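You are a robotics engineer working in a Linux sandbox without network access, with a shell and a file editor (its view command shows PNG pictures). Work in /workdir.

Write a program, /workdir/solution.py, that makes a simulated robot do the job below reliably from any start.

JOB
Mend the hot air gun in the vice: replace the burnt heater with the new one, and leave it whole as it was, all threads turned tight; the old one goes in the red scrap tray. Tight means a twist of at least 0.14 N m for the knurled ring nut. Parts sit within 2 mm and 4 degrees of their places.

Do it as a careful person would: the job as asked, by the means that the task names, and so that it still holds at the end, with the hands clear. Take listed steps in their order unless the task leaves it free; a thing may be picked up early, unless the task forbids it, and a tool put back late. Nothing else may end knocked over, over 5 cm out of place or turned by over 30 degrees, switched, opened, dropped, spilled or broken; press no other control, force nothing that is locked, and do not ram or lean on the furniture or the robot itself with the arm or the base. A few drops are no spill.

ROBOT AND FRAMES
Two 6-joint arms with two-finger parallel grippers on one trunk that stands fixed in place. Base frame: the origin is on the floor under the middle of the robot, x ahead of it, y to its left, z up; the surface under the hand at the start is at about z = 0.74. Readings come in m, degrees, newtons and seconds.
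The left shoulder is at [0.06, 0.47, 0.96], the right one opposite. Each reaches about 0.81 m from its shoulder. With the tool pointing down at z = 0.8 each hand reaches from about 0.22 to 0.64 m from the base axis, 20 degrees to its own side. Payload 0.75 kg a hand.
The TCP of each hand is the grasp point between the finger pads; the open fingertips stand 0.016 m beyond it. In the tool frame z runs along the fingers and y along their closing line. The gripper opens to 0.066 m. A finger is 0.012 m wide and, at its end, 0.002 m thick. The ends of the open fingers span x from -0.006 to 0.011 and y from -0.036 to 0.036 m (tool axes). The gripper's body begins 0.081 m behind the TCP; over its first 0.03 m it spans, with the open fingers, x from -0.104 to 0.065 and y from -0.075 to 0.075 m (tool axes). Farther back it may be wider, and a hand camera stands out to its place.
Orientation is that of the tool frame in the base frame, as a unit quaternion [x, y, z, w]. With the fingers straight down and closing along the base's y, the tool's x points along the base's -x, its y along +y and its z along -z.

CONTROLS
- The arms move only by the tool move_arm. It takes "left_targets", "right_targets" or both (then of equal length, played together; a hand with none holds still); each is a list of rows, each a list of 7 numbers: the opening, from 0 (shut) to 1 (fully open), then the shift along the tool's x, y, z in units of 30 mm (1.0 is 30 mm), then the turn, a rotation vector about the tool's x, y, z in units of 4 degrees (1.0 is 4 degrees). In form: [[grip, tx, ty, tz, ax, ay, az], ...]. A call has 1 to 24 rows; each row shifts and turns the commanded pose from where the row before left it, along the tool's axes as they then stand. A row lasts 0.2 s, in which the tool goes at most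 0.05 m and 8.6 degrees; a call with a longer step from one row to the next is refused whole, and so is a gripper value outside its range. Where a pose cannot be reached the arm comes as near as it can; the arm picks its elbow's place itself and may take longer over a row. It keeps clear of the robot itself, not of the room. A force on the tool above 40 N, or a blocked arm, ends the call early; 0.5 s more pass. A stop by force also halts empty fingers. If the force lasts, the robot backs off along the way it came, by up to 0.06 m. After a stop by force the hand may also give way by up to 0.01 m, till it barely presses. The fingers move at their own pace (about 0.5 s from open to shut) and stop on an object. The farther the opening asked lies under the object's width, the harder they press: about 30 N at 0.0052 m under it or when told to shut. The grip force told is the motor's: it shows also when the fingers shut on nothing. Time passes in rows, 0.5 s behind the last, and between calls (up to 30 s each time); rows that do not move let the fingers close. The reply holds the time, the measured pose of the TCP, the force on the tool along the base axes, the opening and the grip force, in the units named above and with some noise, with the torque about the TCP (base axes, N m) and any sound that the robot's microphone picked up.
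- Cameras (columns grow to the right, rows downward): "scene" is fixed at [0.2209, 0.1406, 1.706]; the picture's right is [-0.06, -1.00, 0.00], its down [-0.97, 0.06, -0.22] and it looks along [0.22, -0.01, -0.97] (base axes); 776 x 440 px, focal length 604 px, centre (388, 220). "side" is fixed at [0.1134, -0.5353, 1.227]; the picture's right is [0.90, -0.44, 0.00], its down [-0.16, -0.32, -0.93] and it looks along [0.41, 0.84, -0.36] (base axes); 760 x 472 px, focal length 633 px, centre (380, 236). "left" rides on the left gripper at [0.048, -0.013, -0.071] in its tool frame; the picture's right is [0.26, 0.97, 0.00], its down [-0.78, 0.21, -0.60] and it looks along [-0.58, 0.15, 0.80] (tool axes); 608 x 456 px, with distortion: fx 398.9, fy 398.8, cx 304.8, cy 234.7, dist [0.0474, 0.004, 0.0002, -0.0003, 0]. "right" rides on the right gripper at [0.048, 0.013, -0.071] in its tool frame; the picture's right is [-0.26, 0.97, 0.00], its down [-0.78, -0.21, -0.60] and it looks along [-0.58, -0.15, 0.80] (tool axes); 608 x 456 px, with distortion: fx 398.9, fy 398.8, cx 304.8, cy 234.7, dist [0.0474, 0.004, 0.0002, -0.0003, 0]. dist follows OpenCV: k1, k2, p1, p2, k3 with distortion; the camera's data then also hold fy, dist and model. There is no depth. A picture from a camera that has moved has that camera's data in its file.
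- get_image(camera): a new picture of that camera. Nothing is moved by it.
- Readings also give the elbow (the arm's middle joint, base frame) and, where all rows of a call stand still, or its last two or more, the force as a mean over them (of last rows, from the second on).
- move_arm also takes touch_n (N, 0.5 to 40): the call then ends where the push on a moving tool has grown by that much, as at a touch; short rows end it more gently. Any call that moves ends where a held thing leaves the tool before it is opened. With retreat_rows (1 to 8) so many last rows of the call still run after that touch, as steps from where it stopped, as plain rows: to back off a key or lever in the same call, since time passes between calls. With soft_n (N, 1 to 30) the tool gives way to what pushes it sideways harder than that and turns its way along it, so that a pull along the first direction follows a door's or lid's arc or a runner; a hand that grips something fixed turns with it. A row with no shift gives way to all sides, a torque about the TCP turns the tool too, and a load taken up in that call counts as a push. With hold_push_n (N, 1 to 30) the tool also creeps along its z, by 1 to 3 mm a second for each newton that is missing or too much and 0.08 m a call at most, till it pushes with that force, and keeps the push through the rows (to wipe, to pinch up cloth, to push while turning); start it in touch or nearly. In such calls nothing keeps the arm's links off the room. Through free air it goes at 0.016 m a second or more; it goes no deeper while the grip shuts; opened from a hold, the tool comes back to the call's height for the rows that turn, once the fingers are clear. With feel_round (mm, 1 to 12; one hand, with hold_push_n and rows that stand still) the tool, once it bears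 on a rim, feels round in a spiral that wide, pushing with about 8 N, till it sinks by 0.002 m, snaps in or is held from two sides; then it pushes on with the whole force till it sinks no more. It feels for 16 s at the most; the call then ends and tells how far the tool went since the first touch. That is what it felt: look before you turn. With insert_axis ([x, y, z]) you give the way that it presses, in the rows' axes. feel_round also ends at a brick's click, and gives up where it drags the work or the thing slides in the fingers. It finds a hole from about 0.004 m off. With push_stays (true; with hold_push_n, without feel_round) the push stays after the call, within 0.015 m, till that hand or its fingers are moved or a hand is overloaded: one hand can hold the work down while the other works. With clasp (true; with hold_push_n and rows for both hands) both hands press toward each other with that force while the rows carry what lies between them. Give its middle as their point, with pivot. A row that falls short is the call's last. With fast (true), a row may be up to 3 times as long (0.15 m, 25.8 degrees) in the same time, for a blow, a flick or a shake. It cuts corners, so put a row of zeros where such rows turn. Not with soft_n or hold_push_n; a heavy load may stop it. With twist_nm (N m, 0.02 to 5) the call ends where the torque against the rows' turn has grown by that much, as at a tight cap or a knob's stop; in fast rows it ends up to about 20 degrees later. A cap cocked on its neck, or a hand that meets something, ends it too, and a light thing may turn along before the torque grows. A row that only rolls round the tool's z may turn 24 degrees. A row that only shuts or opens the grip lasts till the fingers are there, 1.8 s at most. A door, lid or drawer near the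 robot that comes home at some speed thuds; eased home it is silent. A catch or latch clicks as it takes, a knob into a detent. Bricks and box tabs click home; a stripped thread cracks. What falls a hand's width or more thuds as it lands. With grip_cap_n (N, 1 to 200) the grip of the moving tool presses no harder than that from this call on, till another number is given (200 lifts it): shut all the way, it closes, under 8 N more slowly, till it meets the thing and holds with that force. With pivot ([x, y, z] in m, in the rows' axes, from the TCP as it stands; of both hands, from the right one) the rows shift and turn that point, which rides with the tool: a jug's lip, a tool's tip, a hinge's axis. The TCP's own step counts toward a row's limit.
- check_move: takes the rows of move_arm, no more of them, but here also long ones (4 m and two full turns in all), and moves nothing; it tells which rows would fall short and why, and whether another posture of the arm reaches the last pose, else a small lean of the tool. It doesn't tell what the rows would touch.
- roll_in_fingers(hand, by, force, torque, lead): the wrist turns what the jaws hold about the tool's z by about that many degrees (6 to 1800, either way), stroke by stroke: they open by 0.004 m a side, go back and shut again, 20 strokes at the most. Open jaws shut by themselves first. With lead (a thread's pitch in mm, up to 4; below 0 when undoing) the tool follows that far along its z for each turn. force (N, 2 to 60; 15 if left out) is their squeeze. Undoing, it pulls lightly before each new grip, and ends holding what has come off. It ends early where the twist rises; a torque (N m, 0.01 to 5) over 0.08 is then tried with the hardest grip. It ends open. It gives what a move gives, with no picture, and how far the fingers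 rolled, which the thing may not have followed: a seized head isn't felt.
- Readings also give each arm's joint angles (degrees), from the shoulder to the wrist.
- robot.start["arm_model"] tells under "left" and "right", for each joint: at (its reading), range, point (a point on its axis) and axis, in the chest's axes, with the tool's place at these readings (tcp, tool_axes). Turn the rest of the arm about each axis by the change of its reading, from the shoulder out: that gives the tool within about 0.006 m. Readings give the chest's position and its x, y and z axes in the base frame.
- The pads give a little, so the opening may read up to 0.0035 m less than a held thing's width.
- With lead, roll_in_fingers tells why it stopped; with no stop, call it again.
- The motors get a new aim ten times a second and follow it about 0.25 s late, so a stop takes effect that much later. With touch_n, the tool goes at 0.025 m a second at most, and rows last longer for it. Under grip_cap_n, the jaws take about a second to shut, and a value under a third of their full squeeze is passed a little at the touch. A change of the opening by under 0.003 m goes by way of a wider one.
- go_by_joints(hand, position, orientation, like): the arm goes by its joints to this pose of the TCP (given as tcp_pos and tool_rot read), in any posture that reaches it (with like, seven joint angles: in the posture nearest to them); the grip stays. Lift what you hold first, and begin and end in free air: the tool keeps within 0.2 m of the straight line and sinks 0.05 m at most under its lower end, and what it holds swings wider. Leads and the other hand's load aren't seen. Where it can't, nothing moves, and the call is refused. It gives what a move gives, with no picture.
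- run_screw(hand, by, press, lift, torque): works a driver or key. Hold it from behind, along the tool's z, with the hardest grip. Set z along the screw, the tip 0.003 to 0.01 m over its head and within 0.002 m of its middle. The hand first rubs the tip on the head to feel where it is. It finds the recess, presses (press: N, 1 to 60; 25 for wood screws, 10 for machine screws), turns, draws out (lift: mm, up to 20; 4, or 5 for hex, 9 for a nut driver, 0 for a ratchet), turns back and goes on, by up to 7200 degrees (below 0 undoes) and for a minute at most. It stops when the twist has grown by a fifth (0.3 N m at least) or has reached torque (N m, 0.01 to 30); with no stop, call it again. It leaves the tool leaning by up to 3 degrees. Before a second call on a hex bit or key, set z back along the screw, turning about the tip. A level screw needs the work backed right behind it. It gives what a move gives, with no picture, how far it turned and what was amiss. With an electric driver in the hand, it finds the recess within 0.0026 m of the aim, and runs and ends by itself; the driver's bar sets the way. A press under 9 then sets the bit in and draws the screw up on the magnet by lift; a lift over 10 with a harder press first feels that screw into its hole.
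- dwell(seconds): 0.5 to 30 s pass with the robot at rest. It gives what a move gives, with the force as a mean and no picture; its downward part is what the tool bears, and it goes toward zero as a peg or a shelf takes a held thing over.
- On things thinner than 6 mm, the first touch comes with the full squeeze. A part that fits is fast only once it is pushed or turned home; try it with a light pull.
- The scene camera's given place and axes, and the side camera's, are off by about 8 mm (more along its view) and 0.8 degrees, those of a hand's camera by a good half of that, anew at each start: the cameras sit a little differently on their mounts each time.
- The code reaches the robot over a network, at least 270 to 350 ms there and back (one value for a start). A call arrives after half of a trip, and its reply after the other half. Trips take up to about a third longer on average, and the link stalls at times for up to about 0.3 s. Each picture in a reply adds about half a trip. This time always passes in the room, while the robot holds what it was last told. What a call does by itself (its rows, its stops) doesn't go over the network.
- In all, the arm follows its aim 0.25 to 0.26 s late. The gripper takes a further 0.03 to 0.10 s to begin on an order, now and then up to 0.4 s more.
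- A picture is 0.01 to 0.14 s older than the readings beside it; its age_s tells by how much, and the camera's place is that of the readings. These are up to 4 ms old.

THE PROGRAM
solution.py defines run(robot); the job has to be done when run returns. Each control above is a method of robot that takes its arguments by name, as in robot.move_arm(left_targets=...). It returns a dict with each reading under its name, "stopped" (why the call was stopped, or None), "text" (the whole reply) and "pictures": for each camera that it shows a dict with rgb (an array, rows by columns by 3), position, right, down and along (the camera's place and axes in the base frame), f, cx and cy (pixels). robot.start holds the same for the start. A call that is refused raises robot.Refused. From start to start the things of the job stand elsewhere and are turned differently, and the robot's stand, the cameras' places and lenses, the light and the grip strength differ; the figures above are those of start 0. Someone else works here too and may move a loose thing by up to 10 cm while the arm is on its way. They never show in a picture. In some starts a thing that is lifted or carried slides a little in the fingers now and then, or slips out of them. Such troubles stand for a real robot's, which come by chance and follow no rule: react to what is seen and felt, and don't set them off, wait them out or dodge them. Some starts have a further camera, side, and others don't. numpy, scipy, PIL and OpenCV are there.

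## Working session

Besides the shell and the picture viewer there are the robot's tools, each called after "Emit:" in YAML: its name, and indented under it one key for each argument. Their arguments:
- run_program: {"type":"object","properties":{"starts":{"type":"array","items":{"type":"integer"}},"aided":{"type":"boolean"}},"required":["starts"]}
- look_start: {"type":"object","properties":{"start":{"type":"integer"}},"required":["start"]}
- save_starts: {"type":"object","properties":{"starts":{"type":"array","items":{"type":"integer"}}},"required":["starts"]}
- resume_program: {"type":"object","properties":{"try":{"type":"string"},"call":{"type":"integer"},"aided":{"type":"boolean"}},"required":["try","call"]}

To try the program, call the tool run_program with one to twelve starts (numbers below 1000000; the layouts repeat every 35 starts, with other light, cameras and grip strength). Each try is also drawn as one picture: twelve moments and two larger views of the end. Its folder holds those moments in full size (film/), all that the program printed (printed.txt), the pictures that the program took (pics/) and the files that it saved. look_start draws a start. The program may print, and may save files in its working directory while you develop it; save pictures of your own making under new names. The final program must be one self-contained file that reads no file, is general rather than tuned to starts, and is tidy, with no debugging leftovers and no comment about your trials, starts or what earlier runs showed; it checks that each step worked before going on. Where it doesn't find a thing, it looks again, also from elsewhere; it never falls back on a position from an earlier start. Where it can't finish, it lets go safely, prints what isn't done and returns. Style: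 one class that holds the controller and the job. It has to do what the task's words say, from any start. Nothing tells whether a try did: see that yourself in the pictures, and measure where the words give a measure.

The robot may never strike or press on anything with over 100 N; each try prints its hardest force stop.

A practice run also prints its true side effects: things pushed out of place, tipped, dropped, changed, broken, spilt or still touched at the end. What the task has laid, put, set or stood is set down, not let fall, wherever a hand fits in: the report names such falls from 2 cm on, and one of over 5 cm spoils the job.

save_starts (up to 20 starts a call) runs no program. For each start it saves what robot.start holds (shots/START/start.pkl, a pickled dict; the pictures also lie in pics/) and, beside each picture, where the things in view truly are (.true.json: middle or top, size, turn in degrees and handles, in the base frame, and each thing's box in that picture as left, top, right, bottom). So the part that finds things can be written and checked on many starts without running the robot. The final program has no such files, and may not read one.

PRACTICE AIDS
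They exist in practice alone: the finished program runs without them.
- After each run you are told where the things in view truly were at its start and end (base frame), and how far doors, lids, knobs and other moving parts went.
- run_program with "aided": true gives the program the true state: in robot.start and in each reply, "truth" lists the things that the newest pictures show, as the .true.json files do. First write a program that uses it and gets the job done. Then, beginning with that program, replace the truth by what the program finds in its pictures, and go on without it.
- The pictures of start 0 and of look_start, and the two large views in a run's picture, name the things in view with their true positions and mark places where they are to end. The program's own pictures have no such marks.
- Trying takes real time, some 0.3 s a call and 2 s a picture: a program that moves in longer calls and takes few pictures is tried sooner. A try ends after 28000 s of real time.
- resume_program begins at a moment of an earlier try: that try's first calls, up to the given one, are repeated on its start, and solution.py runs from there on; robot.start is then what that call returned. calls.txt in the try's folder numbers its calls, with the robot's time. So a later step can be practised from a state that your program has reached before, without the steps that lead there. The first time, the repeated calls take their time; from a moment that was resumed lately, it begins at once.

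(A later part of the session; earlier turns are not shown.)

Emit:
run_program:
  starts: [830026,831010,832034,833023,834004,835021,836020,837006,838024,839016,840008,841009]

```text
start 830026: the program ran to its end; ended at 604 s after 256 calls; force stops 0; side effects: none; picture: runs/054_start830026/film.png
truly, at the start (base frame, m): steel heater tube middle [0.505, 0.155, 0.891], turned -90.0 degrees; new heater middle [0.46, -0.002, 0.782], turned -75.0 degrees; knurled ring nut middle [0.505, 0.155, 0.85], turned -90.0 degrees; scrap top [0.515, 0.325, 0.744], turned -87.0 degrees; earpiece middle [0.423, -0.113, 0.754], turned -95.0 degrees; heater stand middle [0.46, -0.002, 0.753], turned -75.0 degrees; wide camera middle [0.483, -0.113, 0.755], turned -98.0 degrees; main camera middle [0.423, -0.175, 0.755], turned -84.0 degrees; main board middle [0.483, -0.171, 0.754], turned -87.0 degrees; front camera middle [0.423, -0.233, 0.754], turned -86.0 degrees; red scrap tray middle [0.515, 0.325, 0.754], turned -87.0 degrees; small parts board middle [0.495, -0.175, 0.746], turned -90.0 degrees; main board cover middle [0.555, -0.145, 0.752], turned -93.0 degrees; copper shield can middle [0.483, -0.233, 0.752], turned -94.0 degrees; vibration motor middle [0.555, -0.225, 0.754], turned -90.0 degrees
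truly, at the end (base frame, m): steel heater tube middle [0.505, 0.155, 0.891], turned -86.0 degrees; new heater middle [0.505, 0.155, 0.871], turned -91.0 degrees; knurled ring nut middle [0.505, 0.155, 0.85], turned 109.0 degrees; burnt heater middle [0.505, 0.329, 0.753], turned -176.0 degrees; scrap top [0.515, 0.325, 0.744], turned -87.0 degrees; red scrap tray middle [0.515, 0.325, 0.754], turned -87.0 degrees; main camera middle [0.423, -0.175, 0.755], turned -84.0 degrees; copper shield can middle [0.483, -0.233, 0.752], turned -94.0 degrees; empty phone frame middle [0.515, -0.4, 0.754], turned -90.0 degrees; main board middle [0.483, -0.171, 0.754], turned -87.0 degrees; earpiece middle [0.423, -0.113, 0.754], turned -95.0 degrees; small parts board middle [0.495, -0.175, 0.746], turned -90.0 degrees; vibration motor middle [0.555, -0.225, 0.754], turned -90.0 degrees
Done.

start 831010: the program ran to its end; ended at 631 s after 263 calls; force stops 0; side effects: none; picture: runs/054_start831010/film.png
truly, at the start (base frame, m): steel heater tube middle [0.505, 0.155, 0.891], turned -90.0 degrees; new heater middle [0.47, 0.02, 0.782], turned -115.0 degrees; knurled ring nut middle [0.505, 0.155, 0.85], turned -90.0 degrees; scrap top [0.515, 0.325, 0.744], turned -87.0 degrees; earpiece middle [0.423, -0.113, 0.754], turned -95.0 degrees; main camera middle [0.423, -0.175, 0.755], turned -84.0 degrees; wide camera middle [0.483, -0.113, 0.755], turned -98.0 degrees; heater stand middle [0.47, 0.02, 0.753], turned -115.0 degrees; front camera middle [0.423, -0.233, 0.754], turned -86.0 degrees; main board middle [0.483, -0.171, 0.754], turned -87.0 degrees; red scrap tray middle [0.515, 0.325, 0.754], turned -87.0 degrees; small parts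 board middle [0.495, -0.175, 0.746], turned -90.0 degrees; copper shield can middle [0.483, -0.233, 0.752], turned -94.0 degrees; main board cover middle [0.555, -0.145, 0.752], turned -93.0 degrees; vibration motor middle [0.555, -0.225, 0.754], turned -90.0 degrees
truly, at the end (base frame, m): steel heater tube middle [0.505, 0.155, 0.891], turned -86.0 degrees; new heater middle [0.505, 0.155, 0.871], turned -90.0 degrees; knurled ring nut middle [0.505, 0.155, 0.85], turned 108.0 degrees; burnt heater middle [0.506, 0.328, 0.753], turned -177.0 degrees; scrap top [0.515, 0.325, 0.744], turned -87.0 degrees; front camera middle [0.423, -0.233, 0.754], turned -86.0 degrees; red scrap tray middle [0.515, 0.325, 0.754], turned -87.0 degrees; main camera middle [0.423, -0.175, 0.755], turned -84.0 degrees; copper shield can middle [0.483, -0.233, 0.752], turned -94.0 degrees; empty phone frame middle [0.515, -0.4, 0.754], turned -90.0 degrees; main board middle [0.483, -0.171, 0.754], turned -87.0 degrees; earpiece middle [0.423, -0.113, 0.754], turned -95.0 degrees; small parts board middle [0.495, -0.175, 0.746], turned -90.0 degrees; vibration motor middle [0.555, -0.225, 0.754], turned -90.0 degrees; wide camera middle [0.483, -0.113, 0.755], turned -98.0 degrees
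Done.

start 832034: the program ran to its end; ended at 603 s after 251 calls; force stops 0; side effects: none; picture: runs/054_start832034/film.png
truly, at the start (base frame, m): steel heater tube middle [0.505, 0.105, 0.891], turned -90.0 degrees; new heater middle [0.477, -0.049, 0.782], turned -89.0 degrees; knurled ring nut middle [0.505, 0.105, 0.85], turned -90.0 degrees; scrap top [0.515, 0.275, 0.744], turned -87.0 degrees; earpiece middle [0.423, -0.163, 0.754], turned -95.0 degrees; main camera middle [0.423, -0.225, 0.755], turned -84.0 degrees; wide camera middle [0.483, -0.163, 0.755], turned -98.0 degrees; heater stand middle [0.477, -0.049, 0.753], turned -89.0 degrees; main board middle [0.483, -0.221, 0.754], turned -87.0 degrees; front camera middle [0.423, -0.283, 0.754], turned -86.0 degrees; red scrap tray middle [0.515, 0.275, 0.754], turned -87.0 degrees; small parts board middle [0.495, -0.225, 0.746], turned -90.0 degrees; main board cover middle [0.555, -0.195, 0.752], turned -93.0 degrees; copper shield can middle [0.483, -0.283, 0.752], turned -94.0 degrees; vibration motor middle [0.555, -0.275, 0.754], turned -90.0 degrees
truly, at the end (base frame, m): steel heater tube middle [0.505, 0.105, 0.891], turned -91.0 degrees; new heater middle [0.505, 0.105, 0.871], turned -90.0 degrees; knurled ring nut middle [0.505, 0.105, 0.85], turned 106.0 degrees; burnt heater middle [0.51, 0.278, 0.753], turned -176.0 degrees; scrap top [0.515, 0.275, 0.744], turned -87.0 degrees; front camera middle [0.423, -0.283, 0.754], turned -86.0 degrees; main camera middle [0.423, -0.225, 0.755], turned -84.0 degrees; red scrap tray middle [0.515, 0.275, 0.754], turned -87.0 degrees; copper shield can middle [0.483, -0.283, 0.752], turned -94.0 degrees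; earpiece middle [0.423, -0.163, 0.754], turned -95.0 degrees; main board middle [0.483, -0.221, 0.754], turned -87.0 degrees; empty phone frame middle [0.515, -0.45, 0.754], turned -90.0 degrees; small parts board middle [0.495, -0.225, 0.746], turned -90.0 degrees; wide camera middle [0.483, -0.163, 0.755], turned -98.0 degrees; vibration motor middle [0.555, -0.275, 0.754], turned -90.0 degrees; main board cover middle [0.555, -0.195, 0.752], turned -93.0 degrees
Done.

start 833023: the program ran to its end; ended at 531 s after 239 calls; force stops 0; side effects: none; picture: runs/054_start833023/film.png
truly, at the start (base frame, m): steel heater tube middle [0.505, 0.155, 0.891], turned -90.0 degrees; new heater middle [0.45, 0.011, 0.782], turned -69.0 degrees; knurled ring nut middle [0.505, 0.155, 0.85], turned -90.0 degrees; scrap top [0.515, 0.325, 0.744], turned -87.0 degrees; earpiece middle [0.423, -0.113, 0.754], turned -95.0 degrees; heater stand middle [0.45, 0.011, 0.753], turned -69.0 degrees; main camera middle [0.423, -0.175, 0.755], turned -84.0 degrees; wide camera middle [0.483, -0.113, 0.755], turned -98.0 degrees; main board middle [0.483, -0.171, 0.754], turned -87.0 degrees; small parts board middle [0.495, -0.175, 0.746], turned -90.0 degrees; copper shield can middle [0.483, -0.233, 0.752], turned -94.0 degrees; main board cover middle [0.555, -0.145, 0.752], turned -93.0 degrees; vibration motor middle [0.555, -0.225, 0.754], turned -90.0 degrees
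truly, at the end (base frame, m): steel heater tube middle [0.505, 0.155, 0.891], turned -85.0 degrees; new heater middle [0.505, 0.155, 0.871], turned -90.0 degrees; knurled ring nut middle [0.505, 0.155, 0.85], turned 106.0 degrees; burnt heater middle [0.507, 0.323, 0.753], turned -179.0 degrees; scrap top [0.515, 0.325, 0.744], turned -87.0 degrees; red scrap tray middle [0.515, 0.325, 0.754], turned -87.0 degrees; main camera middle [0.423, -0.175, 0.755], turned -84.0 degrees; copper shield can middle [0.483, -0.233, 0.752], turned -94.0 degrees; empty phone frame middle [0.515, -0.4, 0.754], turned -90.0 degrees; main board middle [0.483, -0.171, 0.754], turned -87.0 degrees; earpiece middle [0.423, -0.113, 0.754], turned -95.0 degrees; small parts board middle [0.495, -0.175, 0.746], turned -90.0 degrees; vibration motor middle [0.555, -0.225, 0.754], turned -90.0 degrees
Done.

start 834004: the program ran to its end; ended at 520 s after 243 calls; force stops 0; side effects: none; picture: runs/054_start834004/film.png
truly, at the start (base frame, m): steel heater tube middle [0.505, 0.105, 0.891], turned -90.0 degrees; new heater middle [0.405, 0.032, 0.782], turned -112.0 degrees; knurled ring nut middle [0.505, 0.105, 0.85], turned -90.0 degrees; scrap top [0.515, 0.275, 0.744], turned -87.0 degrees; heater stand middle [0.405, 0.032, 0.753], turned -112.0 degrees; earpiece middle [0.423, -0.163, 0.754], turned -95.0 degrees; wide camera middle [0.483, -0.163, 0.755], turned -98.0 degrees; main camera middle [0.423, -0.225, 0.755], turned -84.0 degrees; main board middle [0.483, -0.221, 0.754], turned -87.0 degrees; small parts board middle [0.495, -0.225, 0.746], turned -90.0 degrees; front camera middle [0.423, -0.283, 0.754], turned -86.0 degrees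; main board cover middle [0.555, -0.195, 0.752], turned -93.0 degrees; copper shield can middle [0.483, -0.283, 0.752], turned -94.0 degrees; vibration motor middle [0.555, -0.275, 0.754], turned -90.0 degrees; red scrap tray middle [0.515, 0.275, 0.754], turned -87.0 degrees
truly, at the end (base frame, m): steel heater tube middle [0.505, 0.105, 0.891], turned -88.0 degrees; new heater middle [0.505, 0.105, 0.871], turned -89.0 degrees; knurled ring nut middle [0.505, 0.105, 0.85], turned 101.0 degrees; burnt heater middle [0.509, 0.276, 0.753], turned -177.0 degrees; scrap top [0.515, 0.275, 0.744], turned -87.0 degrees; front camera middle [0.423, -0.283, 0.754], turned -86.0 degrees; main camera middle [0.423, -0.225, 0.755], turned -84.0 degrees; red scrap tray middle [0.515, 0.275, 0.754], turned -87.0 degrees; copper shield can middle [0.483, -0.283, 0.752], turned -94.0 degrees; earpiece middle [0.423, -0.163, 0.754], turned -95.0 degrees; main board middle [0.483, -0.221, 0.754], turned -87.0 degrees; empty phone frame middle [0.515, -0.45, 0.754], turned -90.0 degrees; small parts board middle [0.495, -0.225, 0.746], turned -90.0 degrees; wide camera middle [0.483, -0.163, 0.755], turned -98.0 degrees; vibration motor middle [0.555, -0.275, 0.754], turned -90.0 degrees; heater stand middle [0.405, 0.032, 0.753], turned -112.0 degrees
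Done.

start 835021: the program ran to its end; ended at 526 s after 240 calls; force stops 0; side effects: none; picture: runs/054_start835021/film.png
truly, at the start (base frame, m): steel heater tube middle [0.505, 0.155, 0.891], turned -90.0 degrees; new heater middle [0.439, 0.015, 0.782], turned -123.0 degrees; knurled ring nut middle [0.505, 0.155, 0.85], turned -90.0 degrees; scrap top [0.515, 0.325, 0.744], turned -87.0 degrees; earpiece middle [0.423, -0.113, 0.754], turned -95.0 degrees; heater stand middle [0.439, 0.015, 0.753], turned -123.0 degrees; main camera middle [0.423, -0.175, 0.755], turned -84.0 degrees; wide camera middle [0.483, -0.113, 0.755], turned -98.0 degrees; main board middle [0.483, -0.171, 0.754], turned -87.0 degrees; front camera middle [0.423, -0.233, 0.754], turned -86.0 degrees; small parts board middle [0.495, -0.175, 0.746], turned -90.0 degrees; copper shield can middle [0.483, -0.233, 0.752], turned -94.0 degrees; main board cover middle [0.555, -0.145, 0.752], turned -93.0 degrees; red scrap tray middle [0.515, 0.325, 0.754], turned -87.0 degrees; vibration motor middle [0.555, -0.225, 0.754], turned -90.0 degrees
truly, at the end (base frame, m): steel heater tube middle [0.504, 0.155, 0.891], turned -87.0 degrees; new heater middle [0.505, 0.155, 0.871], turned -90.0 degrees; knurled ring nut middle [0.505, 0.155, 0.85], turned 105.0 degrees; burnt heater middle [0.505, 0.326, 0.753], turned -177.0 degrees; scrap top [0.515, 0.325, 0.744], turned -87.0 degrees; front camera middle [0.423, -0.233, 0.754], turned -86.0 degrees; red scrap tray middle [0.515, 0.325, 0.754], turned -87.0 degrees; main camera middle [0.423, -0.175, 0.755], turned -84.0 degrees; copper shield can middle [0.483, -0.233, 0.752], turned -94.0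 degrees; empty phone frame middle [0.515, -0.4, 0.754], turned -90.0 degrees; main board middle [0.483, -0.171, 0.754], turned -87.0 degrees; earpiece middle [0.423, -0.113, 0.754], turned -95.0 degrees; small parts board middle [0.495, -0.175, 0.746], turned -90.0 degrees; wide camera middle [0.483, -0.113, 0.755], turned -98.0 degrees
Done.

start 836020: the program ran to its end; ended at 532 s after 242 calls; force stops 0; side effects: none; picture: runs/054_start836020/film.png
truly, at the start (base frame, m): steel heater tube middle [0.405, 0.105, 0.891], turned -90.0 degrees; new heater middle [0.325, -0.03, 0.782], turned -124.0 degrees; knurled ring nut middle [0.405, 0.105, 0.85], turned -90.0 degrees; scrap top [0.415, 0.275, 0.744], turned -87.0 degrees; heater stand middle [0.325, -0.03, 0.753], turned -124.0 degrees; earpiece middle [0.323, -0.163, 0.754], turned -95.0 degrees; wide camera middle [0.383, -0.163, 0.755], turned -98.0 degrees; main camera middle [0.323, -0.225, 0.755], turned -84.0 degrees; main board middle [0.383, -0.221, 0.754], turned -87.0 degrees; small parts board middle [0.395, -0.225, 0.746], turned -90.0 degrees; main board cover middle [0.455, -0.195, 0.752], turned -93.0 degrees; front camera middle [0.323, -0.283, 0.754], turned -86.0 degrees; copper shield can middle [0.383, -0.283, 0.752], turned -94.0 degrees; vibration motor middle [0.455, -0.275, 0.754], turned -90.0 degrees; red scrap tray middle [0.415, 0.275, 0.754], turned -87.0 degrees
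truly, at the end (base frame, m): steel heater tube middle [0.405, 0.104, 0.891], turned -133.0 degrees; new heater middle [0.405, 0.105, 0.871], turned -89.0 degrees; knurled ring nut middle [0.405, 0.105, 0.85], turned 65.0 degrees; burnt heater middle [0.412, 0.278, 0.753], turned -177.0 degrees; scrap top [0.415, 0.275, 0.744], turned -87.0 degrees; front camera middle [0.323, -0.283, 0.754], turned -86.0 degrees; red scrap tray middle [0.415, 0.275, 0.754], turned -87.0 degrees; copper shield can middle [0.383, -0.283, 0.752], turned -94.0 degrees; main camera middle [0.323, -0.225, 0.755], turned -84.0 degrees; main board middle [0.383, -0.221, 0.754], turned -87.0 degrees; empty phone frame middle [0.415, -0.45, 0.754], turned -90.0 degrees; earpiece middle [0.323, -0.163, 0.754], turned -95.0 degrees; small parts board middle [0.395, -0.225, 0.746], turned -90.0 degrees; vibration motor middle [0.455, -0.275, 0.754], turned -90.0 degrees; wide camera middle [0.383, -0.163, 0.755], turned -98.0 degrees; main board cover middle [0.455, -0.195, 0.752], turned -93.0 degrees
Done.

start 837006: the program ran to its end; ended at 556 s after 244 calls; force stops 0; side effects: none; picture: runs/054_start837006/film.png
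truly, at the start (base frame, m): steel heater tube middle [0.455, 0.105, 0.891], turned -90.0 degrees; new heater middle [0.357, -0.054, 0.782], turned -122.0 degrees; knurled ring nut middle [0.455, 0.105, 0.85], turned -90.0 degrees; scrap top [0.465, 0.275, 0.744], turned -87.0 degrees; heater stand middle [0.357, -0.054, 0.753], turned -122.0 degrees; earpiece middle [0.373, -0.163, 0.754], turned -95.0 degrees; wide camera middle [0.433, -0.163, 0.755], turned -98.0 degrees; main camera middle [0.373, -0.225, 0.755], turned -84.0 degrees; main board middle [0.433, -0.221, 0.754], turned -87.0 degrees; main board cover middle [0.505, -0.195, 0.752], turned -93.0 degrees; small parts board middle [0.445, -0.225, 0.746], turned -90.0 degrees; front camera middle [0.373, -0.283, 0.754], turned -86.0 degrees; copper shield can middle [0.433, -0.283, 0.752], turned -94.0 degrees; red scrap tray middle [0.465, 0.275, 0.754], turned -87.0 degrees
truly, at the end (base frame, m): steel heater tube middle [0.454, 0.105, 0.891], turned -88.0 degrees; new heater middle [0.455, 0.105, 0.871], turned -89.0 degrees; knurled ring nut middle [0.455, 0.105, 0.85], turned 96.0 degrees; burnt heater middle [0.46, 0.28, 0.753], turned -177.0 degrees; scrap top [0.465, 0.275, 0.744], turned -87.0 degrees; front camera middle [0.373, -0.283, 0.754], turned -86.0 degrees; red scrap tray middle [0.465, 0.275, 0.754], turned -87.0 degrees; main camera middle [0.373, -0.225, 0.755], turned -84.0 degrees; copper shield can middle [0.433, -0.283, 0.752], turned -94.0 degrees; main board middle [0.433, -0.221, 0.754], turned -87.0 degrees; earpiece middle [0.373, -0.163, 0.754], turned -95.0 degrees; empty phone frame middle [0.465, -0.45, 0.754], turned -90.0 degrees; small parts board middle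 [0.445, -0.225, 0.746], turned -90.0 degrees; vibration motor middle [0.505, -0.275, 0.754], turned -90.0 degrees; wide camera middle [0.433, -0.163, 0.755], turned -98.0 degrees; main board cover middle [0.505, -0.195, 0.752], turned -93.0 degrees
Done.

start 838024: the program ran to its end; ended at 551 s after 236 calls; force stops 0; side effects: none; picture: runs/054_start838024/film.png
truly, at the start (base frame, m): steel heater tube middle [0.405, 0.105, 0.891], turned -90.0 degrees; new heater middle [0.33, 0.0, 0.782], turned -122.0 degrees; knurled ring nut middle [0.405, 0.105, 0.85], turned -90.0 degrees; scrap top [0.415, 0.275, 0.744], turned -87.0 degrees; red scrap tray middle [0.415, 0.275, 0.754], turned -87.0 degrees; heater stand middle [0.33, 0.0, 0.753], turned -122.0 degrees; earpiece middle [0.323, -0.163, 0.754], turned -95.0 degrees; wide camera middle [0.383, -0.163, 0.755], turned -98.0 degrees; main camera middle [0.323, -0.225, 0.755], turned -84.0 degrees; main board middle [0.383, -0.221, 0.754], turned -87.0 degrees; main board cover middle [0.455, -0.195, 0.752], turned -93.0 degrees; small parts board middle [0.395, -0.225, 0.746], turned -90.0 degrees; hot air gun leaflet middle [0.659, 0.164, 0.873], turned -79.0 degrees; front camera middle [0.323, -0.283, 0.754], turned -86.0 degrees; copper shield can middle [0.383, -0.283, 0.752], turned -94.0 degrees
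truly, at the end (base frame, m): steel heater tube middle [0.405, 0.105, 0.891], turned -93.0 degrees; new heater middle [0.405, 0.105, 0.871], turned -90.0 degrees; knurled ring nut middle [0.405, 0.105, 0.85], turned 101.0 degrees; burnt heater middle [0.411, 0.281, 0.753], turned -177.0 degrees; scrap top [0.415, 0.275, 0.744], turned -87.0 degrees; front camera middle [0.323, -0.283, 0.754], turned -86.0 degrees; red scrap tray middle [0.415, 0.275, 0.754], turned -87.0 degrees; copper shield can middle [0.383, -0.283, 0.752], turned -94.0 degrees; main camera middle [0.323, -0.225, 0.755], turned -84.0 degrees; empty phone frame middle [0.415, -0.45, 0.754], turned -90.0 degrees; main board middle [0.383, -0.221, 0.754], turned -87.0 degrees; small parts board middle [0.395, -0.225, 0.746], turned -90.0 degrees; earpiece middle [0.323, -0.163, 0.754], turned -95.0 degrees; vibration motor middle [0.455, -0.275, 0.754], turned -90.0 degrees; wide camera middle [0.383, -0.163, 0.755], turned -98.0 degrees; main board cover middle [0.455, -0.195, 0.752], turned -93.0 degrees
Done.

start 839016: the program ran to its end; ended at 540 s after 251 calls; force stops 0; side effects: none; picture: runs/054_start839016/film.png
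truly, at the start (base frame, m): steel heater tube middle [0.455, 0.105, 0.891], turned -90.0 degrees; new heater middle [0.476, -0.017, 0.782], turned -85.0 degrees; knurled ring nut middle [0.455, 0.105, 0.85], turned -90.0 degrees; scrap top [0.465, 0.275, 0.744], turned -87.0 degrees; earpiece middle [0.373, -0.163, 0.754], turned -95.0 degrees; heater stand middle [0.476, -0.017, 0.753], turned -85.0 degrees; wide camera middle [0.433, -0.163, 0.755], turned -98.0 degrees; main camera middle [0.373, -0.225, 0.755], turned -84.0 degrees; main board middle [0.433, -0.221, 0.754], turned -87.0 degrees; main board cover middle [0.505, -0.195, 0.752], turned -93.0 degrees; small parts board middle [0.445, -0.225, 0.746], turned -90.0 degrees; front camera middle [0.373, -0.283, 0.754], turned -86.0 degrees; copper shield can middle [0.433, -0.283, 0.752], turned -94.0 degrees; vibration motor middle [0.505, -0.275, 0.754], turned -90.0 degrees; red scrap tray middle [0.465, 0.275, 0.754], turned -87.0 degrees
truly, at the end (base frame, m): steel heater tube middle [0.454, 0.105, 0.891], turned -89.0 degrees; new heater middle [0.455, 0.105, 0.871], turned -91.0 degrees; knurled ring nut middle [0.455, 0.105, 0.85], turned 101.0 degrees; burnt heater middle [0.464, 0.281, 0.753], turned -177.0 degrees; scrap top [0.466, 0.274, 0.744], turned -87.0 degrees; front camera middle [0.373, -0.283, 0.754], turned -86.0 degrees; main camera middle [0.373, -0.225, 0.755], turned -84.0 degrees; red scrap tray middle [0.466, 0.274, 0.754], turned -87.0 degrees; copper shield can middle [0.433, -0.283, 0.752], turned -94.0 degrees; main board middle [0.433, -0.221, 0.754], turned -87.0 degrees; earpiece middle [0.373, -0.163, 0.754], turned -95.0 degrees; empty phone frame middle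 [0.465, -0.45, 0.754], turned -90.0 degrees; small parts board middle [0.445, -0.225, 0.746], turned -90.0 degrees; vibration motor middle [0.505, -0.275, 0.754], turned -90.0 degrees; wide camera middle [0.433, -0.163, 0.755], turned -98.0 degrees; main board cover middle [0.505, -0.195, 0.752], turned -93.0 degrees
Done.

start 840008: the program ran to its end; ended at 658 s after 267 calls; force stops 0; side effects: none; picture: runs/054_start840008/film.png
truly, at the start (base frame, m): steel heater tube middle [0.455, 0.105, 0.891], turned -90.0 degrees; new heater middle [0.354, -0.021, 0.782], turned -90.0 degrees; knurled ring nut middle [0.455, 0.105, 0.85], turned -90.0 degrees; scrap top [0.465, 0.275, 0.744], turned -87.0 degrees; heater stand middle [0.354, -0.021, 0.753], turned -90.0 degrees; earpiece middle [0.373, -0.163, 0.754], turned -95.0 degrees; wide camera middle [0.433, -0.163, 0.755], turned -98.0 degrees; main camera middle [0.373, -0.225, 0.755], turned -84.0 degrees; main board middle [0.433, -0.221, 0.754], turned -87.0 degrees; main board cover middle [0.505, -0.195, 0.752], turned -93.0 degrees; small parts board middle [0.445, -0.225, 0.746], turned -90.0 degrees; front camera middle [0.373, -0.283, 0.754], turned -86.0 degrees; copper shield can middle [0.433, -0.283, 0.752], turned -94.0 degrees; red scrap tray middle [0.465, 0.275, 0.754], turned -87.0 degrees; hot air gun leaflet middle [0.717, 0.118, 0.873], turned -83.0 degrees
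truly, at the end (base frame, m): steel heater tube middle [0.454, 0.105, 0.891], turned -93.0 degrees; new heater middle [0.455, 0.105, 0.871], turned -90.0 degrees; knurled ring nut middle [0.455, 0.105, 0.85], turned 95.0 degrees; burnt heater middle [0.462, 0.284, 0.753], turned -177.0 degrees; scrap top [0.465, 0.275, 0.744], turned -87.0 degrees; front camera middle [0.373, -0.283, 0.754], turned -86.0 degrees; red scrap tray middle [0.465, 0.275, 0.754], turned -87.0 degrees; main camera middle [0.373, -0.225, 0.755], turned -84.0 degrees; copper shield can middle [0.433, -0.283, 0.752], turned -94.0 degrees; main board middle [0.433, -0.221, 0.754], turned -87.0 degrees; earpiece middle [0.373, -0.163, 0.754], turned -95.0 degrees; empty phone frame middle [0.465, -0.45, 0.754], turned -90.0 degrees; small parts board middle [0.445, -0.225, 0.746], turned -90.0 degrees; vibration motor middle [0.505, -0.275, 0.754], turned -90.0 degrees; wide camera middle [0.433, -0.163, 0.755], turned -98.0 degrees; main board cover middle [0.505, -0.195, 0.752], turned -93.0 degrees
Done.

start 841009: the program ran to its end; ended at 542 s after 253 calls; force stops 0; side effects: none; picture: runs/054_start841009/film.png
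truly, at the start (base frame, m): steel heater tube middle [0.405, 0.105, 0.891], turned -90.0 degrees; new heater middle [0.348, -0.009, 0.782], turned -116.0 degrees; knurled ring nut middle [0.405, 0.105, 0.85], turned -90.0 degrees; scrap top [0.415, 0.275, 0.744], turned -87.0 degrees; heater stand middle [0.348, -0.009, 0.753], turned -116.0 degrees; wide camera middle [0.383, -0.163, 0.755], turned -98.0 degrees; earpiece middle [0.323, -0.163, 0.754], turned -95.0 degrees; main board middle [0.383, -0.221, 0.754], turned -87.0 degrees; main board cover middle [0.455, -0.195, 0.752], turned -93.0 degrees; main camera middle [0.323, -0.225, 0.755], turned -84.0 degrees; small parts board middle [0.395, -0.225, 0.746], turned -90.0 degrees; red scrap tray middle [0.415, 0.275, 0.754], turned -87.0 degrees; copper shield can middle [0.383, -0.283, 0.752], turned -94.0 degrees; vibration motor middle [0.455, -0.275, 0.754], turned -90.0 degrees; hot air gun leaflet middle [0.633, 0.162, 0.873], turned -90.0 degrees
truly, at the end (base frame, m): steel heater tube middle [0.405, 0.105, 0.891], turned -88.0 degrees; new heater middle [0.405, 0.105, 0.871], turned -90.0 degrees; knurled ring nut middle [0.405, 0.105, 0.85], turned 101.0 degrees; burnt heater middle [0.4, 0.279, 0.753], turned -176.0 degrees; scrap top [0.416, 0.275, 0.744], turned -87.0 degrees; front camera middle [0.323, -0.283, 0.754], turned -86.0 degrees; red scrap tray middle [0.416, 0.275, 0.754], turned -87.0 degrees; main camera middle [0.323, -0.225, 0.755], turned -84.0 degrees; copper shield can middle [0.383, -0.283, 0.752], turned -94.0 degrees; main board middle [0.383, -0.221, 0.754], turned -87.0 degrees; empty phone frame middle [0.415, -0.45, 0.754], turned -90.0 degrees; earpiece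 middle [0.323, -0.163, 0.754], turned -95.0 degrees; small parts board middle [0.395, -0.225, 0.746], turned -90.0 degrees; vibration motor middle [0.455, -0.275, 0.754], turned -90.0 degrees; wide camera middle [0.383, -0.163, 0.755], turned -98.0 degrees; main board cover middle [0.455, -0.195, 0.752], turned -93.0 degrees
Done.
```

```bash
cd /workdir; ls runs/054_start836020; cat runs/054_start836020/printed.txt; tail -40 runs/054_start836020/calls.txt | cut -c1-260; echo ------; tail -25 runs/054_start838024/calls.txt | cut -c1-260
```

```text
calls.txt
film
film.png
pics
printed.txt
solution.py
Done.
203 435.1 s move_arm
204 435.4 s get_image
205 438.1 s move_arm
206 440.5 s move_arm
207 447.6 s move_arm
208 452.0 s move_arm
209 453.2 s move_arm
210 457.5 s move_arm
211 457.8 s get_image
212 459.9 s move_arm
213 465.3 s move_arm
214 469.8 s move_arm
215 471.0 s move_arm
216 475.2 s move_arm
217 475.6 s get_image
218 477.6 s move_arm
219 484.7 s move_arm
220 489.1 s move_arm
221 490.4 s move_arm
222 494.4 s move_arm
223 494.8 s get_image
224 496.9 s move_arm
225 503.0 s move_arm
226 504.7 s move_arm
227 506.3 s move_arm
228 508.0 s move_arm
229 509.6 s move_arm
230 511.2 s move_arm
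231 512.9 s move_arm
232 514.5 s move_arm
233 516.1 s move_arm
234 517.8 s move_arm
235 519.4 s move_arm
236 520.6 s move_arm
237 521.8 s move_arm
238 522.2 s get_image
239 525.6 s move_arm
240 526.0 s get_image
241 527.5 s move_arm
242 531.4 s move_arm
------
212 498.4 s move_arm
213 498.6 s get_image
214 500.2 s move_arm
215 509.1 s move_arm
216 513.5 s move_arm
217 514.5 s move_arm
218 518.5 s move_arm
219 518.8 s get_image
220 520.8 s move_arm
221 526.2 s move_arm
222 527.8 s move_arm
223 529.4 s move_arm
224 531.0 s move_arm
225 532.6 s move_arm
226 534.2 s move_arm
227 535.8 s move_arm
228 537.4 s move_arm
229 538.9 s move_arm
230 540.1 s move_arm
231 541.4 s move_arm
232 541.7 s get_image
233 545.1 s move_arm
234 545.4 s get_image
235 546.7 s move_arm
236 550.5 s move_arm
```

```bash
cd /workdir; grep -n "    def \|^class " solution.py | sed -n 1,200p
```

```text
492:class HeaterSwap:
495:    def __init__(self, robot):
521:    def slot(name):
524:    def define(self, name, parent, T, millimetres, degrees):
530:    def loosen(self, name, millimetres, degrees, frame=np.eye(4)):
537:    def family(self, name):
542:    def root(self, name):
546:    def on_gun(self, name):
549:    def where(self, name, change=None):
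559:    def accept(self, fit):
565:    def in_view(self, view, name, change=None):
568:    def solids(self, view, fingers=True, change=None):
575:    def outlines(self, view, names, change=None, spacing=4.0):
582:    def fit(self, view, names, farthest=130):
598:    def refine(self, view, names, root, gains, start):
618:    def at_height(self, view, pixel, height):
624:    def candidates(self, view, name, area):
649:    def picture(self, camera="left"):
662:    def see(self, view, *names):
669:    def slips(self, view, far):
684:    def follow(self, view, name):
709:    def find_twist(self, view, name, twists):
717:    def colours(self, view, name, points, change=None):
723:    def tray_cover(self, view):
730:    def suppose(self, name, parent, T, slide):
740:    def search(self, view, name, area):
760:    def changes(self, view, near):
770:    def reading(self, side="left"):
773:    def joints(self, side="left", T=None):
779:    def gap(self):
782:    def gripped(self):
786:    def listen(self, reply):
792:    def solve(self, target, side="left"):
799:    def posture(self, T, bend=5):
808:    def need_posture(self, T):
814:    def lead(self, q, way):
821:    def send(self, aims, side, **options):
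837:    def play(self, path, side="left", **options):
853:    def drive(self, last, pace=0.03, side="left"):
881:    def load(self):
885:    def loaded(self, q, depth):
890:    def nudge(self, T, sink=0.0, most=0.008):
904:    def go(self, T, tolerance=None, pace=0.03):
916:    def set_gap(self, metres, **options):
920:    def carried(self, name):
923:    def obstacles(self, spare=()):
928:    def clearance(self, poses, spare=()):
946:    def outward(self, point):
949:    def inward(self, T):
952:    def reachable(self, T, bend):
955:    def drawn_in(self, T):
960:    def sweep(self, stops):
970:    def travel(self, T):
987:    def awkwardness(self, poses, spare=()):
998:    def vantage(self, point, distance, swing=0):
1008:    def overview(self):
1012:    def look_at(self, point, distance, swing=0):
1016:    def outlooks(self, name, near):
1018:        def about(spot, reach):
1032:    def discover(self, name, near, check):
1041:    def inspect(self, name):
1052:    def locate(self, name):
1064:    def confirm(self, name):
1069:    def inspect_gun(self):
1087:    def inspect_stand(self):
1091:    def survey(self):
1105:    def nut_pose(self, wrist=0):
1114:    def roll(self, degrees, pace=20, rest=0, **options):
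1120:    def wrist(self):
1123:    def off_centre(self):
1126:    def reach_nut(self):
1137:    def unwind(self, wrist):
1144:    def pinch_nut(self, wrist, force):
1152:    def advance_nut(self, degrees):
1158:    def comes_up(self):
1166:    def undo_nut(self):
1183:    def screw_down(self):
1199:    def tighten_nut(self):
1220:    def grip_pose(self, name, R, shift):
1238:    def grips_on(self, name):
1251:    def choose_grip(self, name, lift, also):
1271:    def grasp(self, name, lift=0.0, also=lambda T: []):
1295:    def take(self, name, lift, also=lambda T: []):
1305:    def watch(self, *others):
1317:    def over_seat(self, name):
1322:    def bringing(self, goal):
1326:    def upright(self, position, heading):
1333:    def release(self, parent=None, gap=0.045):
1339:    def back_off(self):
1343:    def free_spot(self):
1351:    def lay_pose(self, point, heading, lean):
1359:    def choose_lay(self, point, headings, spare=()):
1366:        def cost(way):
1372:    def put_down(self):
1388:    def park_tube(self):
1396:    def scrap_old(self):
1397:        def bottom(height=0.0):
1416:    def guide(self, seat, height, tolerance, stride, most=0.008):
1430:    def insert(self, seat, gates):
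1441:                def aside():
1454:    def press(self, depths, until=lambda: False):
1463:    def socket_pose(self, R, height=0.0):
1468:    def fit_new(self):
1469:        def at_socket(T):
1473:        def effort(R):
1496:    def over_gun(self, T, height):
1503:    def refit_tube(self):
1504:        def seat(height=0.0):
1518:    def leave_tube(self):
1525:    def next_step(self):
1540:    def tube_in_the_way(self):
1548:    def lose(self, name, spot):
1553:    def tray_is_filled(self):
1557:    def find_lost(self):
1559:        def in_tray():
1574:    def get_clear(self):
1592:    def withdraw(self):
1598:    def attempt(self, action):
1606:    def work(self):
```

View /workdir/runs/054_start836020/film.png

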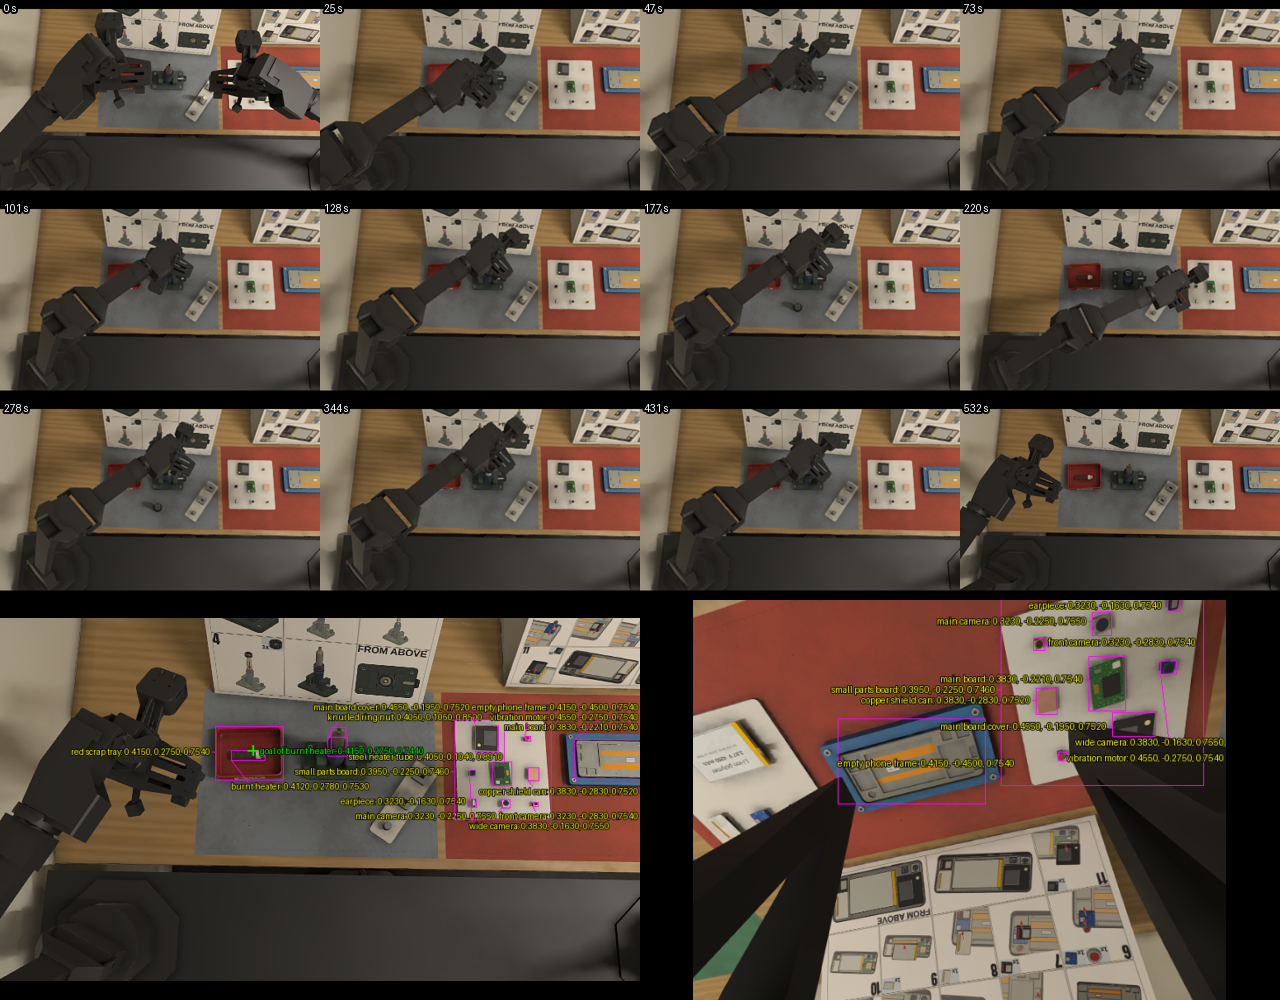

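```bash
cd /workdir; sed -n 486,522p solution.py; sed -n 768,850p solution.py; sed -n 1103,1218p solution.py; sed -n 1500,1622p solution.py
```

```text
TIGHT = 0.38
# Offsets to try where a part does not go in: away from the camera and sideways (mm), and a twist (degrees).
DITHERS = [(0, 0, 0), (0, 0, 0), (-0.9, 0, 0), (0.9, 0, 0), (0, 0.8, 0), (0, -0.8, 0), (-1.8, 0, 0), (1.8, 0, 0),
           (0, 0, 6), (0, 0, -6), (0, 0, 12), (0, 0, -12)]


class HeaterSwap:
    """Controller and job. All poses live in one tree with a common covariance that pictures correct."""

    def __init__(self, robot):
        self.robot = robot
        self.state = robot.start
        self.arms = {side: make_arm(robot.start, side) for side in ("left", "right")}
        self.aims = {side: arm.tool for side, arm in self.arms.items()}
        self.opening, self.trim = 1.0, np.zeros(3)
        self.q = self.last_seen_from = self.joints()
        self.held = self.lost = self.spot = self.first_scene = None
        self.thread, self.undone = "stuck", 0
        self.surveyed = self.scrapped = self.snapped = False

        tool, eye = self.arms["left"].tool, make_view(robot.start["pictures"]["left"]).told
        self.mount = pose(MOUNT, tool[:3, :3].T @ eye[:3, :3])
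        self.bias = eye[:3, 3] - apply(tool, MOUNT)
        self.things, self.offsets = {}, np.zeros(6)
        self.doubt = np.zeros((6 * len(SLOTS),) * 2)
        self.define("hand", "joints", np.eye(4), 1.5, 0.2)
        self.define("left", "hand", self.mount, (4, 4, 7), 0.5)
        self.define("scene", None, make_view(robot.start["pictures"]["scene"]).told, (6, 6, 12), 0.7)
        # Each joint may be off by degrees, but together they leave the TCP within millimetres over the table.
        rates = forward(self.arms["left"], self.solve(pose((0.45, 0.15, 0.85), facing(-40))))[1][:3] / (7 * MM)
        self.doubt[:6, :6] = np.linalg.inv(np.diag(np.radians([2, 2, 2, 4, 4, 4]) ** -2) + rates.T @ rates)

    # ------------------------------------------------------------ knowing where things are

    @staticmethod
    def slot(name):
        return slice(6 * SLOTS.index(name), 6 * SLOTS.index(name) + 6)
    # ------------------------------------------------------------ moving

    def reading(self, side="left"):
        return pose(self.state[f"{side}_tcp_pos"], Rotation.from_quat(self.state[f"{side}_tool_rot"]).as_matrix())

    def joints(self, side="left", T=None):
        arm = self.arms[side]
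        coarse = np.radians(self.state[f"{side}_joint angles"])[arm.used]
        fine = backward(arm, self.reading(side) if T is None else T, coarse)
        return coarse if fine is None else fine

    def gap(self):
        return self.state["left_finger_gap"]

    def gripped(self):
        """Whether the fingers have the held thing where it is thick."""
        return self.gap() > WIDTH[self.held] - 0.005 and apply(inv(self.things[self.held].pose), PAD)[2] < 0.072

    def listen(self, reply):
        """The heater snaps as it goes home and pops as it comes loose."""
        for line in reply["text"].splitlines():
            for sound in re.findall("snap|pop", line) if line.startswith("heard") else ():
                self.snapped = sound == "snap" and self.scrapped

    def solve(self, target, side="left"):
        """Joint angles for a pose with the elbow up and the wrist bent down, or None."""
        arm = self.arms[side]
        outward = bearing(target[:3, 3] - arm.points[0])
        q = backward(arm, target, np.radians([-outward, 25, 80, 0, 70, heading_of(target) - outward]))
        return None if q is None else np.r_[q[:5], wrap(q[5], 2 * np.pi)]

    def posture(self, T, bend=5):
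        """Joint readings at which the hand truly is at T, with the wrist bent so much and the elbow twice that."""
        q, limits = self.solve(T @ inv(self.things["hand"].pose)), self.arms["left"].limits
        if q is None:
            return None
        q = q - self.offsets
        inside = (q > limits[:, 0] + bend / 8 * DEG) & (q < limits[:, 1] - bend / 8 * DEG)
        return q if inside.all() and min(q[2] / 2, q[4]) > bend * DEG else None

    def need_posture(self, T):
        q = self.posture(T)
        if q is None:
            raise RuntimeError("a pose is out of reach")
        return q

    def lead(self, q, way):
        """How far the aim must run ahead of each joint to drag it that way (-1 to 1) against friction."""
        arm = self.arms["left"]
        back, ahead = FRICTION.copy()
        back[1] *= np.linalg.norm((forward(arm, q)[0][:3, 3] - arm.points[0])[:2])
        return way * np.where(way < 0, back, ahead)

    def send(self, aims, side, **options):
        """One call through these aims. Returns those that it has left out because the arm fell short."""
        opening = self.opening if side == "left" else 1.0
        changes = [unstep(inv(a) @ b) for a, b in zip(aims, aims[1:])]
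        rows = [[opening, *(change / ROW).tolist()] for change in changes]
        self.state = self.robot.move_arm(**{f"{side}_targets": rows}, **options)
        self.q, self.aims[side] = self.joints(), self.reading(side) if self.state["stopped"] else aims[-1]
        self.listen(self.state)
        short = re.search(r"out of reach.*?row (\d+)(?:.*?short by ([\d.]+) m and ([\d.]+))?", self.state["text"])
        if self.state["stopped"] or not short:
            return []
        row, metres, degrees = int(short[1]), float(short[2] or 1), float(short[3] or 0)
        length = np.linalg.norm(changes[row - 1].reshape(2, 3), axis=1) @ [1, 0.1]
        self.aims[side] = between(aims[row], aims[row - 1], min((metres + 0.1 * degrees * DEG) / (length + 1e-9), 1))
        return aims[row:]

    def play(self, path, side="left", **options):
        """Sends aims, one or more rows each. Returns False at a stop on twist; any other stop is an error."""
        for _ in range(8):
            aims, gap = in_rows(self.aims[side], path), self.gap()
            missed = self.send(aims[:25], side, **options)
            if stopped := self.state["stopped"]:
                if "twist_nm" in options and not re.search("force|blocked|left the tool", stopped):
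                    return False
                raise RuntimeError(stopped)
            if self.held and self.gap() < gap - 0.004:
                raise RuntimeError(f"the {TITLES[self.held]} has slipped")
            path = [moved(T, 3 * MM * bool(missed) * self.inward(T)) for T in missed + aims[25:]]
            if not path:
                return True
    # ------------------------------------------------------------ the ring nut

    def nut_pose(self, wrist=0):
        """Fingertips on the upper half of the nut, with the last joint at about that angle."""
        point = apply(self.where("nut"), (0, 0, NUT_HEIGHT + 0.0085))
        for tilt in range(12):
            T = pose(point, facing(self.outward(point), tilt) @ turn("z", -wrist))
            if self.reachable(T, 14):
                return T
        raise RuntimeError("the ring nut is out of reach")

    def roll(self, degrees, pace=20, rest=0, **options):
        """Turns the hand about its own axis; above 0 is anticlockwise from above."""
        n = int(abs(degrees) / pace) + 1
        return self.play([self.aims["left"] @ pose(rotation=turn("z", -degrees * min(k / n, 1)))
                          for k in range(1, n + rest + 1)], **options)

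    def wrist(self):
        return self.q[5] / DEG

    def off_centre(self):
        return np.linalg.norm((self.where("hand") - self.nut_pose())[:2, 3])

    def reach_nut(self):
        if not self.on_gun("nut"):
            self.define("nut", "vice", pose((0, 0, NUT_FREE)), (0.4, 0.4, 1.5), 1)
        T = self.nut_pose()
        self.set_gap(0.066)
        self.travel(self.drawn_in(moved(T, 0.05 * T[:3, 0] + 0.03 * UP)))
        self.confirm("vice")
        self.go(moved(self.nut_pose(), 0.008 * UP), pace=0.01)
        self.confirm("vice")
        self.go(self.nut_pose(), pace=0.005)

    def unwind(self, wrist):
        """Opens and rolls the hand around the nut."""
        self.set_gap(0.054)
        if self.off_centre() > 4 * MM:
            self.go(self.nut_pose(self.wrist()), 2 * MM, pace=0.005)
        self.roll(wrist - self.wrist())

    def pinch_nut(self, wrist, force):
        self.unwind(wrist)
        self.see(self.picture(), *self.family("vice"))
        self.go(self.nut_pose(wrist), 1.5 * MM, pace=0.005)
        self.set_gap(0, grip_cap_n=force)
        if not 0.031 < self.gap() < 0.038:
            raise RuntimeError("the fingers did not close on the ring nut")

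    def advance_nut(self, degrees):
        nut = self.things["nut"]
        nut.pose[2, 3] = np.clip(nut.pose[2, 3] + PITCH * degrees / 360, NUT_SEAT, NUT_FREE)
        self.loosen("nut", (0, 0, 0.4), 0)
        self.undone = max(min(self.undone, THREAD) + degrees, 0)

    def comes_up(self):
        """Pulls lightly, notes whether the hand rose, and goes back."""
        start, q = self.where("hand"), self.q
        self.drive(self.need_posture(moved(start, 0.009 * UP)), pace=0.002)
        rise = self.where("hand")[2, 3] - start[2, 3]
        self.drive(q, pace=0.002)
        return rise > 0.004

    def undo_nut(self):
        """Long strokes for the length of the thread, then short and gentle ones until the nut can be lifted."""
        self.reach_nut()
        self.thread = "stuck"
        for _ in range(10):
            self.pinch_nut(-160, 25 if self.undone else 200)
            if self.undone < THREAD:
                self.roll(320)
            else:
                self.roll(120, pace=6, twist_nm=0.2)
            self.advance_nut(self.wrist() + 160)
            if self.undone >= THREAD and self.comes_up():
                self.thread = "free"
                self.unwind(0)
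                return
        raise RuntimeError("the ring nut did not come off its thread")

    def screw_down(self):
        """One stroke of tightening, in small steps wherever the nut resists. Tells whether it got tight."""
        easy, hard = 4, 0.0
        while self.wrist() > -150:
            if easy >= 4:
                easy *= self.roll(max(-160 - self.wrist(), -180), pace=8, twist_nm=0.1)
                continue
            size = 3 if easy else 1.5
            self.roll(-size, pace=2, rest=3)
            twist = self.state["left_wrist_torque"][2]
            easy = easy + 1 if twist < 0.11 else 0
            hard += size * (twist > 0.2)
            if twist > TIGHT or hard > 45 or hard > 8 and self.off_centre() > 4 * MM:
                return True
        return False

    def tighten_nut(self):
        self.reach_nut()
        for _ in range(8):
            self.pinch_nut(160, 8 if self.thread == "free" else 200)
            self.thread = "started"
            tight = self.screw_down()
            self.advance_nut(self.wrist() - 160)
            if tight:
                break
        self.unwind(0)
        self.loosen("nut", (0, 0, 1.5), 0)
        self.confirm("vice")
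        self.back_off()
        self.confirm("vice")
        if not tight or self.things["nut"].pose[2, 3] > NUT_SEAT + 1.8 * MM:
            self.thread = "stuck"
            raise RuntimeError("the ring nut did not draw down tight")
        self.thread = "tight"

    # ------------------------------------------------------------ taking and setting down
        R = turn("z", self.outward(seat) - heading_of(level @ T[:3])) @ level
        return pose(seat, R @ tube[:3, :3]) @ inv(tube) @ T

    def refit_tube(self):
        def seat(height=0.0):
            return pose(apply(self.where("vice"), (0, 0, TUBE_SEAT + height)), R)

        self.take("tube", 0.03, lambda T: [self.over_gun(T, height) for height in (0, 0.09)])
        for swing in (0, 20, -20, 40, -40):
            R = self.upright(np.zeros(3), self.outward(self.where("vice")[:3, 3]) + swing)[:3, :3]
            if all(self.reachable(self.bringing(seat(height)), 5) for height in (0, 0.0875)):
                break
        else:
            return self.put_down()
        self.insert(seat, [(0.0625, 1.2 * MM, 0.056), (0.0085, 0.7 * MM, 0)])
        self.press([0.01])
        self.leave_tube()

    def leave_tube(self):
        self.release("vice")
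        self.define("nut", "tube", pose((0, 0, NUT_FREE - TUBE_SEAT)), (0.4, 0.4, 1.5), 1)
        self.follow(self.picture(), "vice")

    # ------------------------------------------------------------ the course of the job

    def next_step(self):
        if not self.surveyed:
            return self.survey
        if self.lost:
            return self.find_lost
        if self.on_gun("tube") and (self.thread == "stuck" or self.thread != "free" and not self.snapped):
            return self.undo_nut
        if lies(self.where("tube")) or not self.snapped and self.tube_in_the_way():
            return self.park_tube
        if not self.snapped:
            return self.fit_new if self.scrapped else self.scrap_old
        if not self.on_gun("tube") or self.thread == "free" and self.over_seat("tube") > 0.002:
            return self.refit_tube
        return None if self.thread == "tight" else self.tighten_nut

    def tube_in_the_way(self):
        """Whether the tube is on the gun, in the hand or beside a heater that has fallen."""
        if self.held or self.on_gun("tube"):
            return self.held in (None, "tube")
        heaters = [self.where(name) for name in ("old", "new") if name in self.things]
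        gaps = [apply(T, (0, 0, 0.033)) - self.where("tube")[:3, 3] for T in heaters if lies(T)]
        return any(np.linalg.norm(gap) < 0.055 for gap in gaps)

    def lose(self, name, spot):
        for member in self.family(name):
            del self.things[member]
        self.held, self.lost, self.spot = None, name, spot

    def tray_is_filled(self):
        view = self.look_at(self.where("tray")[:3, 3], 0.24)
        return self.follow(view, "tray") and self.tray_cover(view) > 0.03

    def find_lost(self):
        """Finds the part that left the fingers. The burnt heater may stay if it lies in the tray."""
        def in_tray():
            middle = apply(inv(self.where("tray")) @ self.where(name), (0, 0, 0.033))
            return name == "old" and (abs(middle) < (0.045, 0.06, 0.025)).all()

        name = self.lost
        self.set_gap(0.066)
        if name == "old" and self.tray_is_filled():
            self.scrapped = True
        else:
            self.discover(name, self.spot, lambda: in_tray() or self.inspect(name))
            if in_tray():
                del self.things["old"]
                self.scrapped = True
        self.lost = None

    def get_clear(self):
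        """Takes the hand out of whatever went wrong."""
        if self.held and self.gap() < 0.004:
            self.lose(self.held, (2 * self.spot + self.where(self.held)[:3, 3]) / 3)
        elif self.held and not self.gripped():
            # It has slid until the fingers caught a thinner end.
            self.watch("vice")
            if self.held != "tube" or self.over_seat("tube") > 0.056:
                return self.put_down()
            self.go(moved(self.where("hand"), -self.over_seat("tube") * UP), pace=0.004)
            self.leave_tube()
        if not self.held:
            self.set_gap(0.055)
        hand = self.where("hand")
        if hand[2, 3] < TABLE + 0.235:
            rise = 0.07 if "tube" in (self.held, self.lost) else 0.04
            self.go(self.drawn_in(moved(hand, rise * UP)), pace=0.006)

    def withdraw(self):
        if self.held:
            self.put_down()
        self.set_gap(0.066)
        self.travel(pose((0.3, 0.35, 1.03), facing(-20)))

    def attempt(self, action):
        try:
            action()
        except Exception as trouble:
            print(f"Trouble: {trouble}.")
            return False
        return True

    def work(self):
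        begun = []
        while (action := self.next_step()) and begun.count(action) < 7:
            begun.append(action)
            if not self.attempt(action):
                self.attempt(self.get_clear)
        if not self.attempt(self.withdraw):
            self.attempt(self.get_clear)
            self.attempt(self.withdraw)
        left = [what for what, done in (("the burnt heater is not in the scrap tray", self.scrapped),
                                        ("the new heater is not fitted", self.snapped),
                                        ("the ring nut is not tight", self.thread == "tight")) if not done]
        print(f"Not done: {', '.join(left)}." if action else "Done.")


def run(robot):
    HeaterSwap(robot).work()
```

```bash
cd /workdir; ls; ls dev; cat dev/mk*.py 2>/dev/null | head -80; cat build.sh 2>/dev/null | head -30
```

```text
__pycache__
dev
pics
runs
shots
solution.py
src
src_v1
src_v10
src_v11
src_v2
src_v3
src_v4
src_v5
src_v6
src_v7
src_v8
src_v9
start0
tab.py
__pycache__
ba.py
build.py
debug.py
dig.py
f1.pkl
f2.pkl
fallback_028.py
fallback_043.py
fing0.py
fing1.py
fing2.py
g1.pkl
g2.pkl
geo1.py
geo2.py
inject.py
kin.py
lg.sh
lib.py
main.py
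models.py
nud.py
obs1.pkl
obs2.pkl
off.py
rect.py
sheet.py
show.py
solution_inject.py
sub.py
vis.py
```

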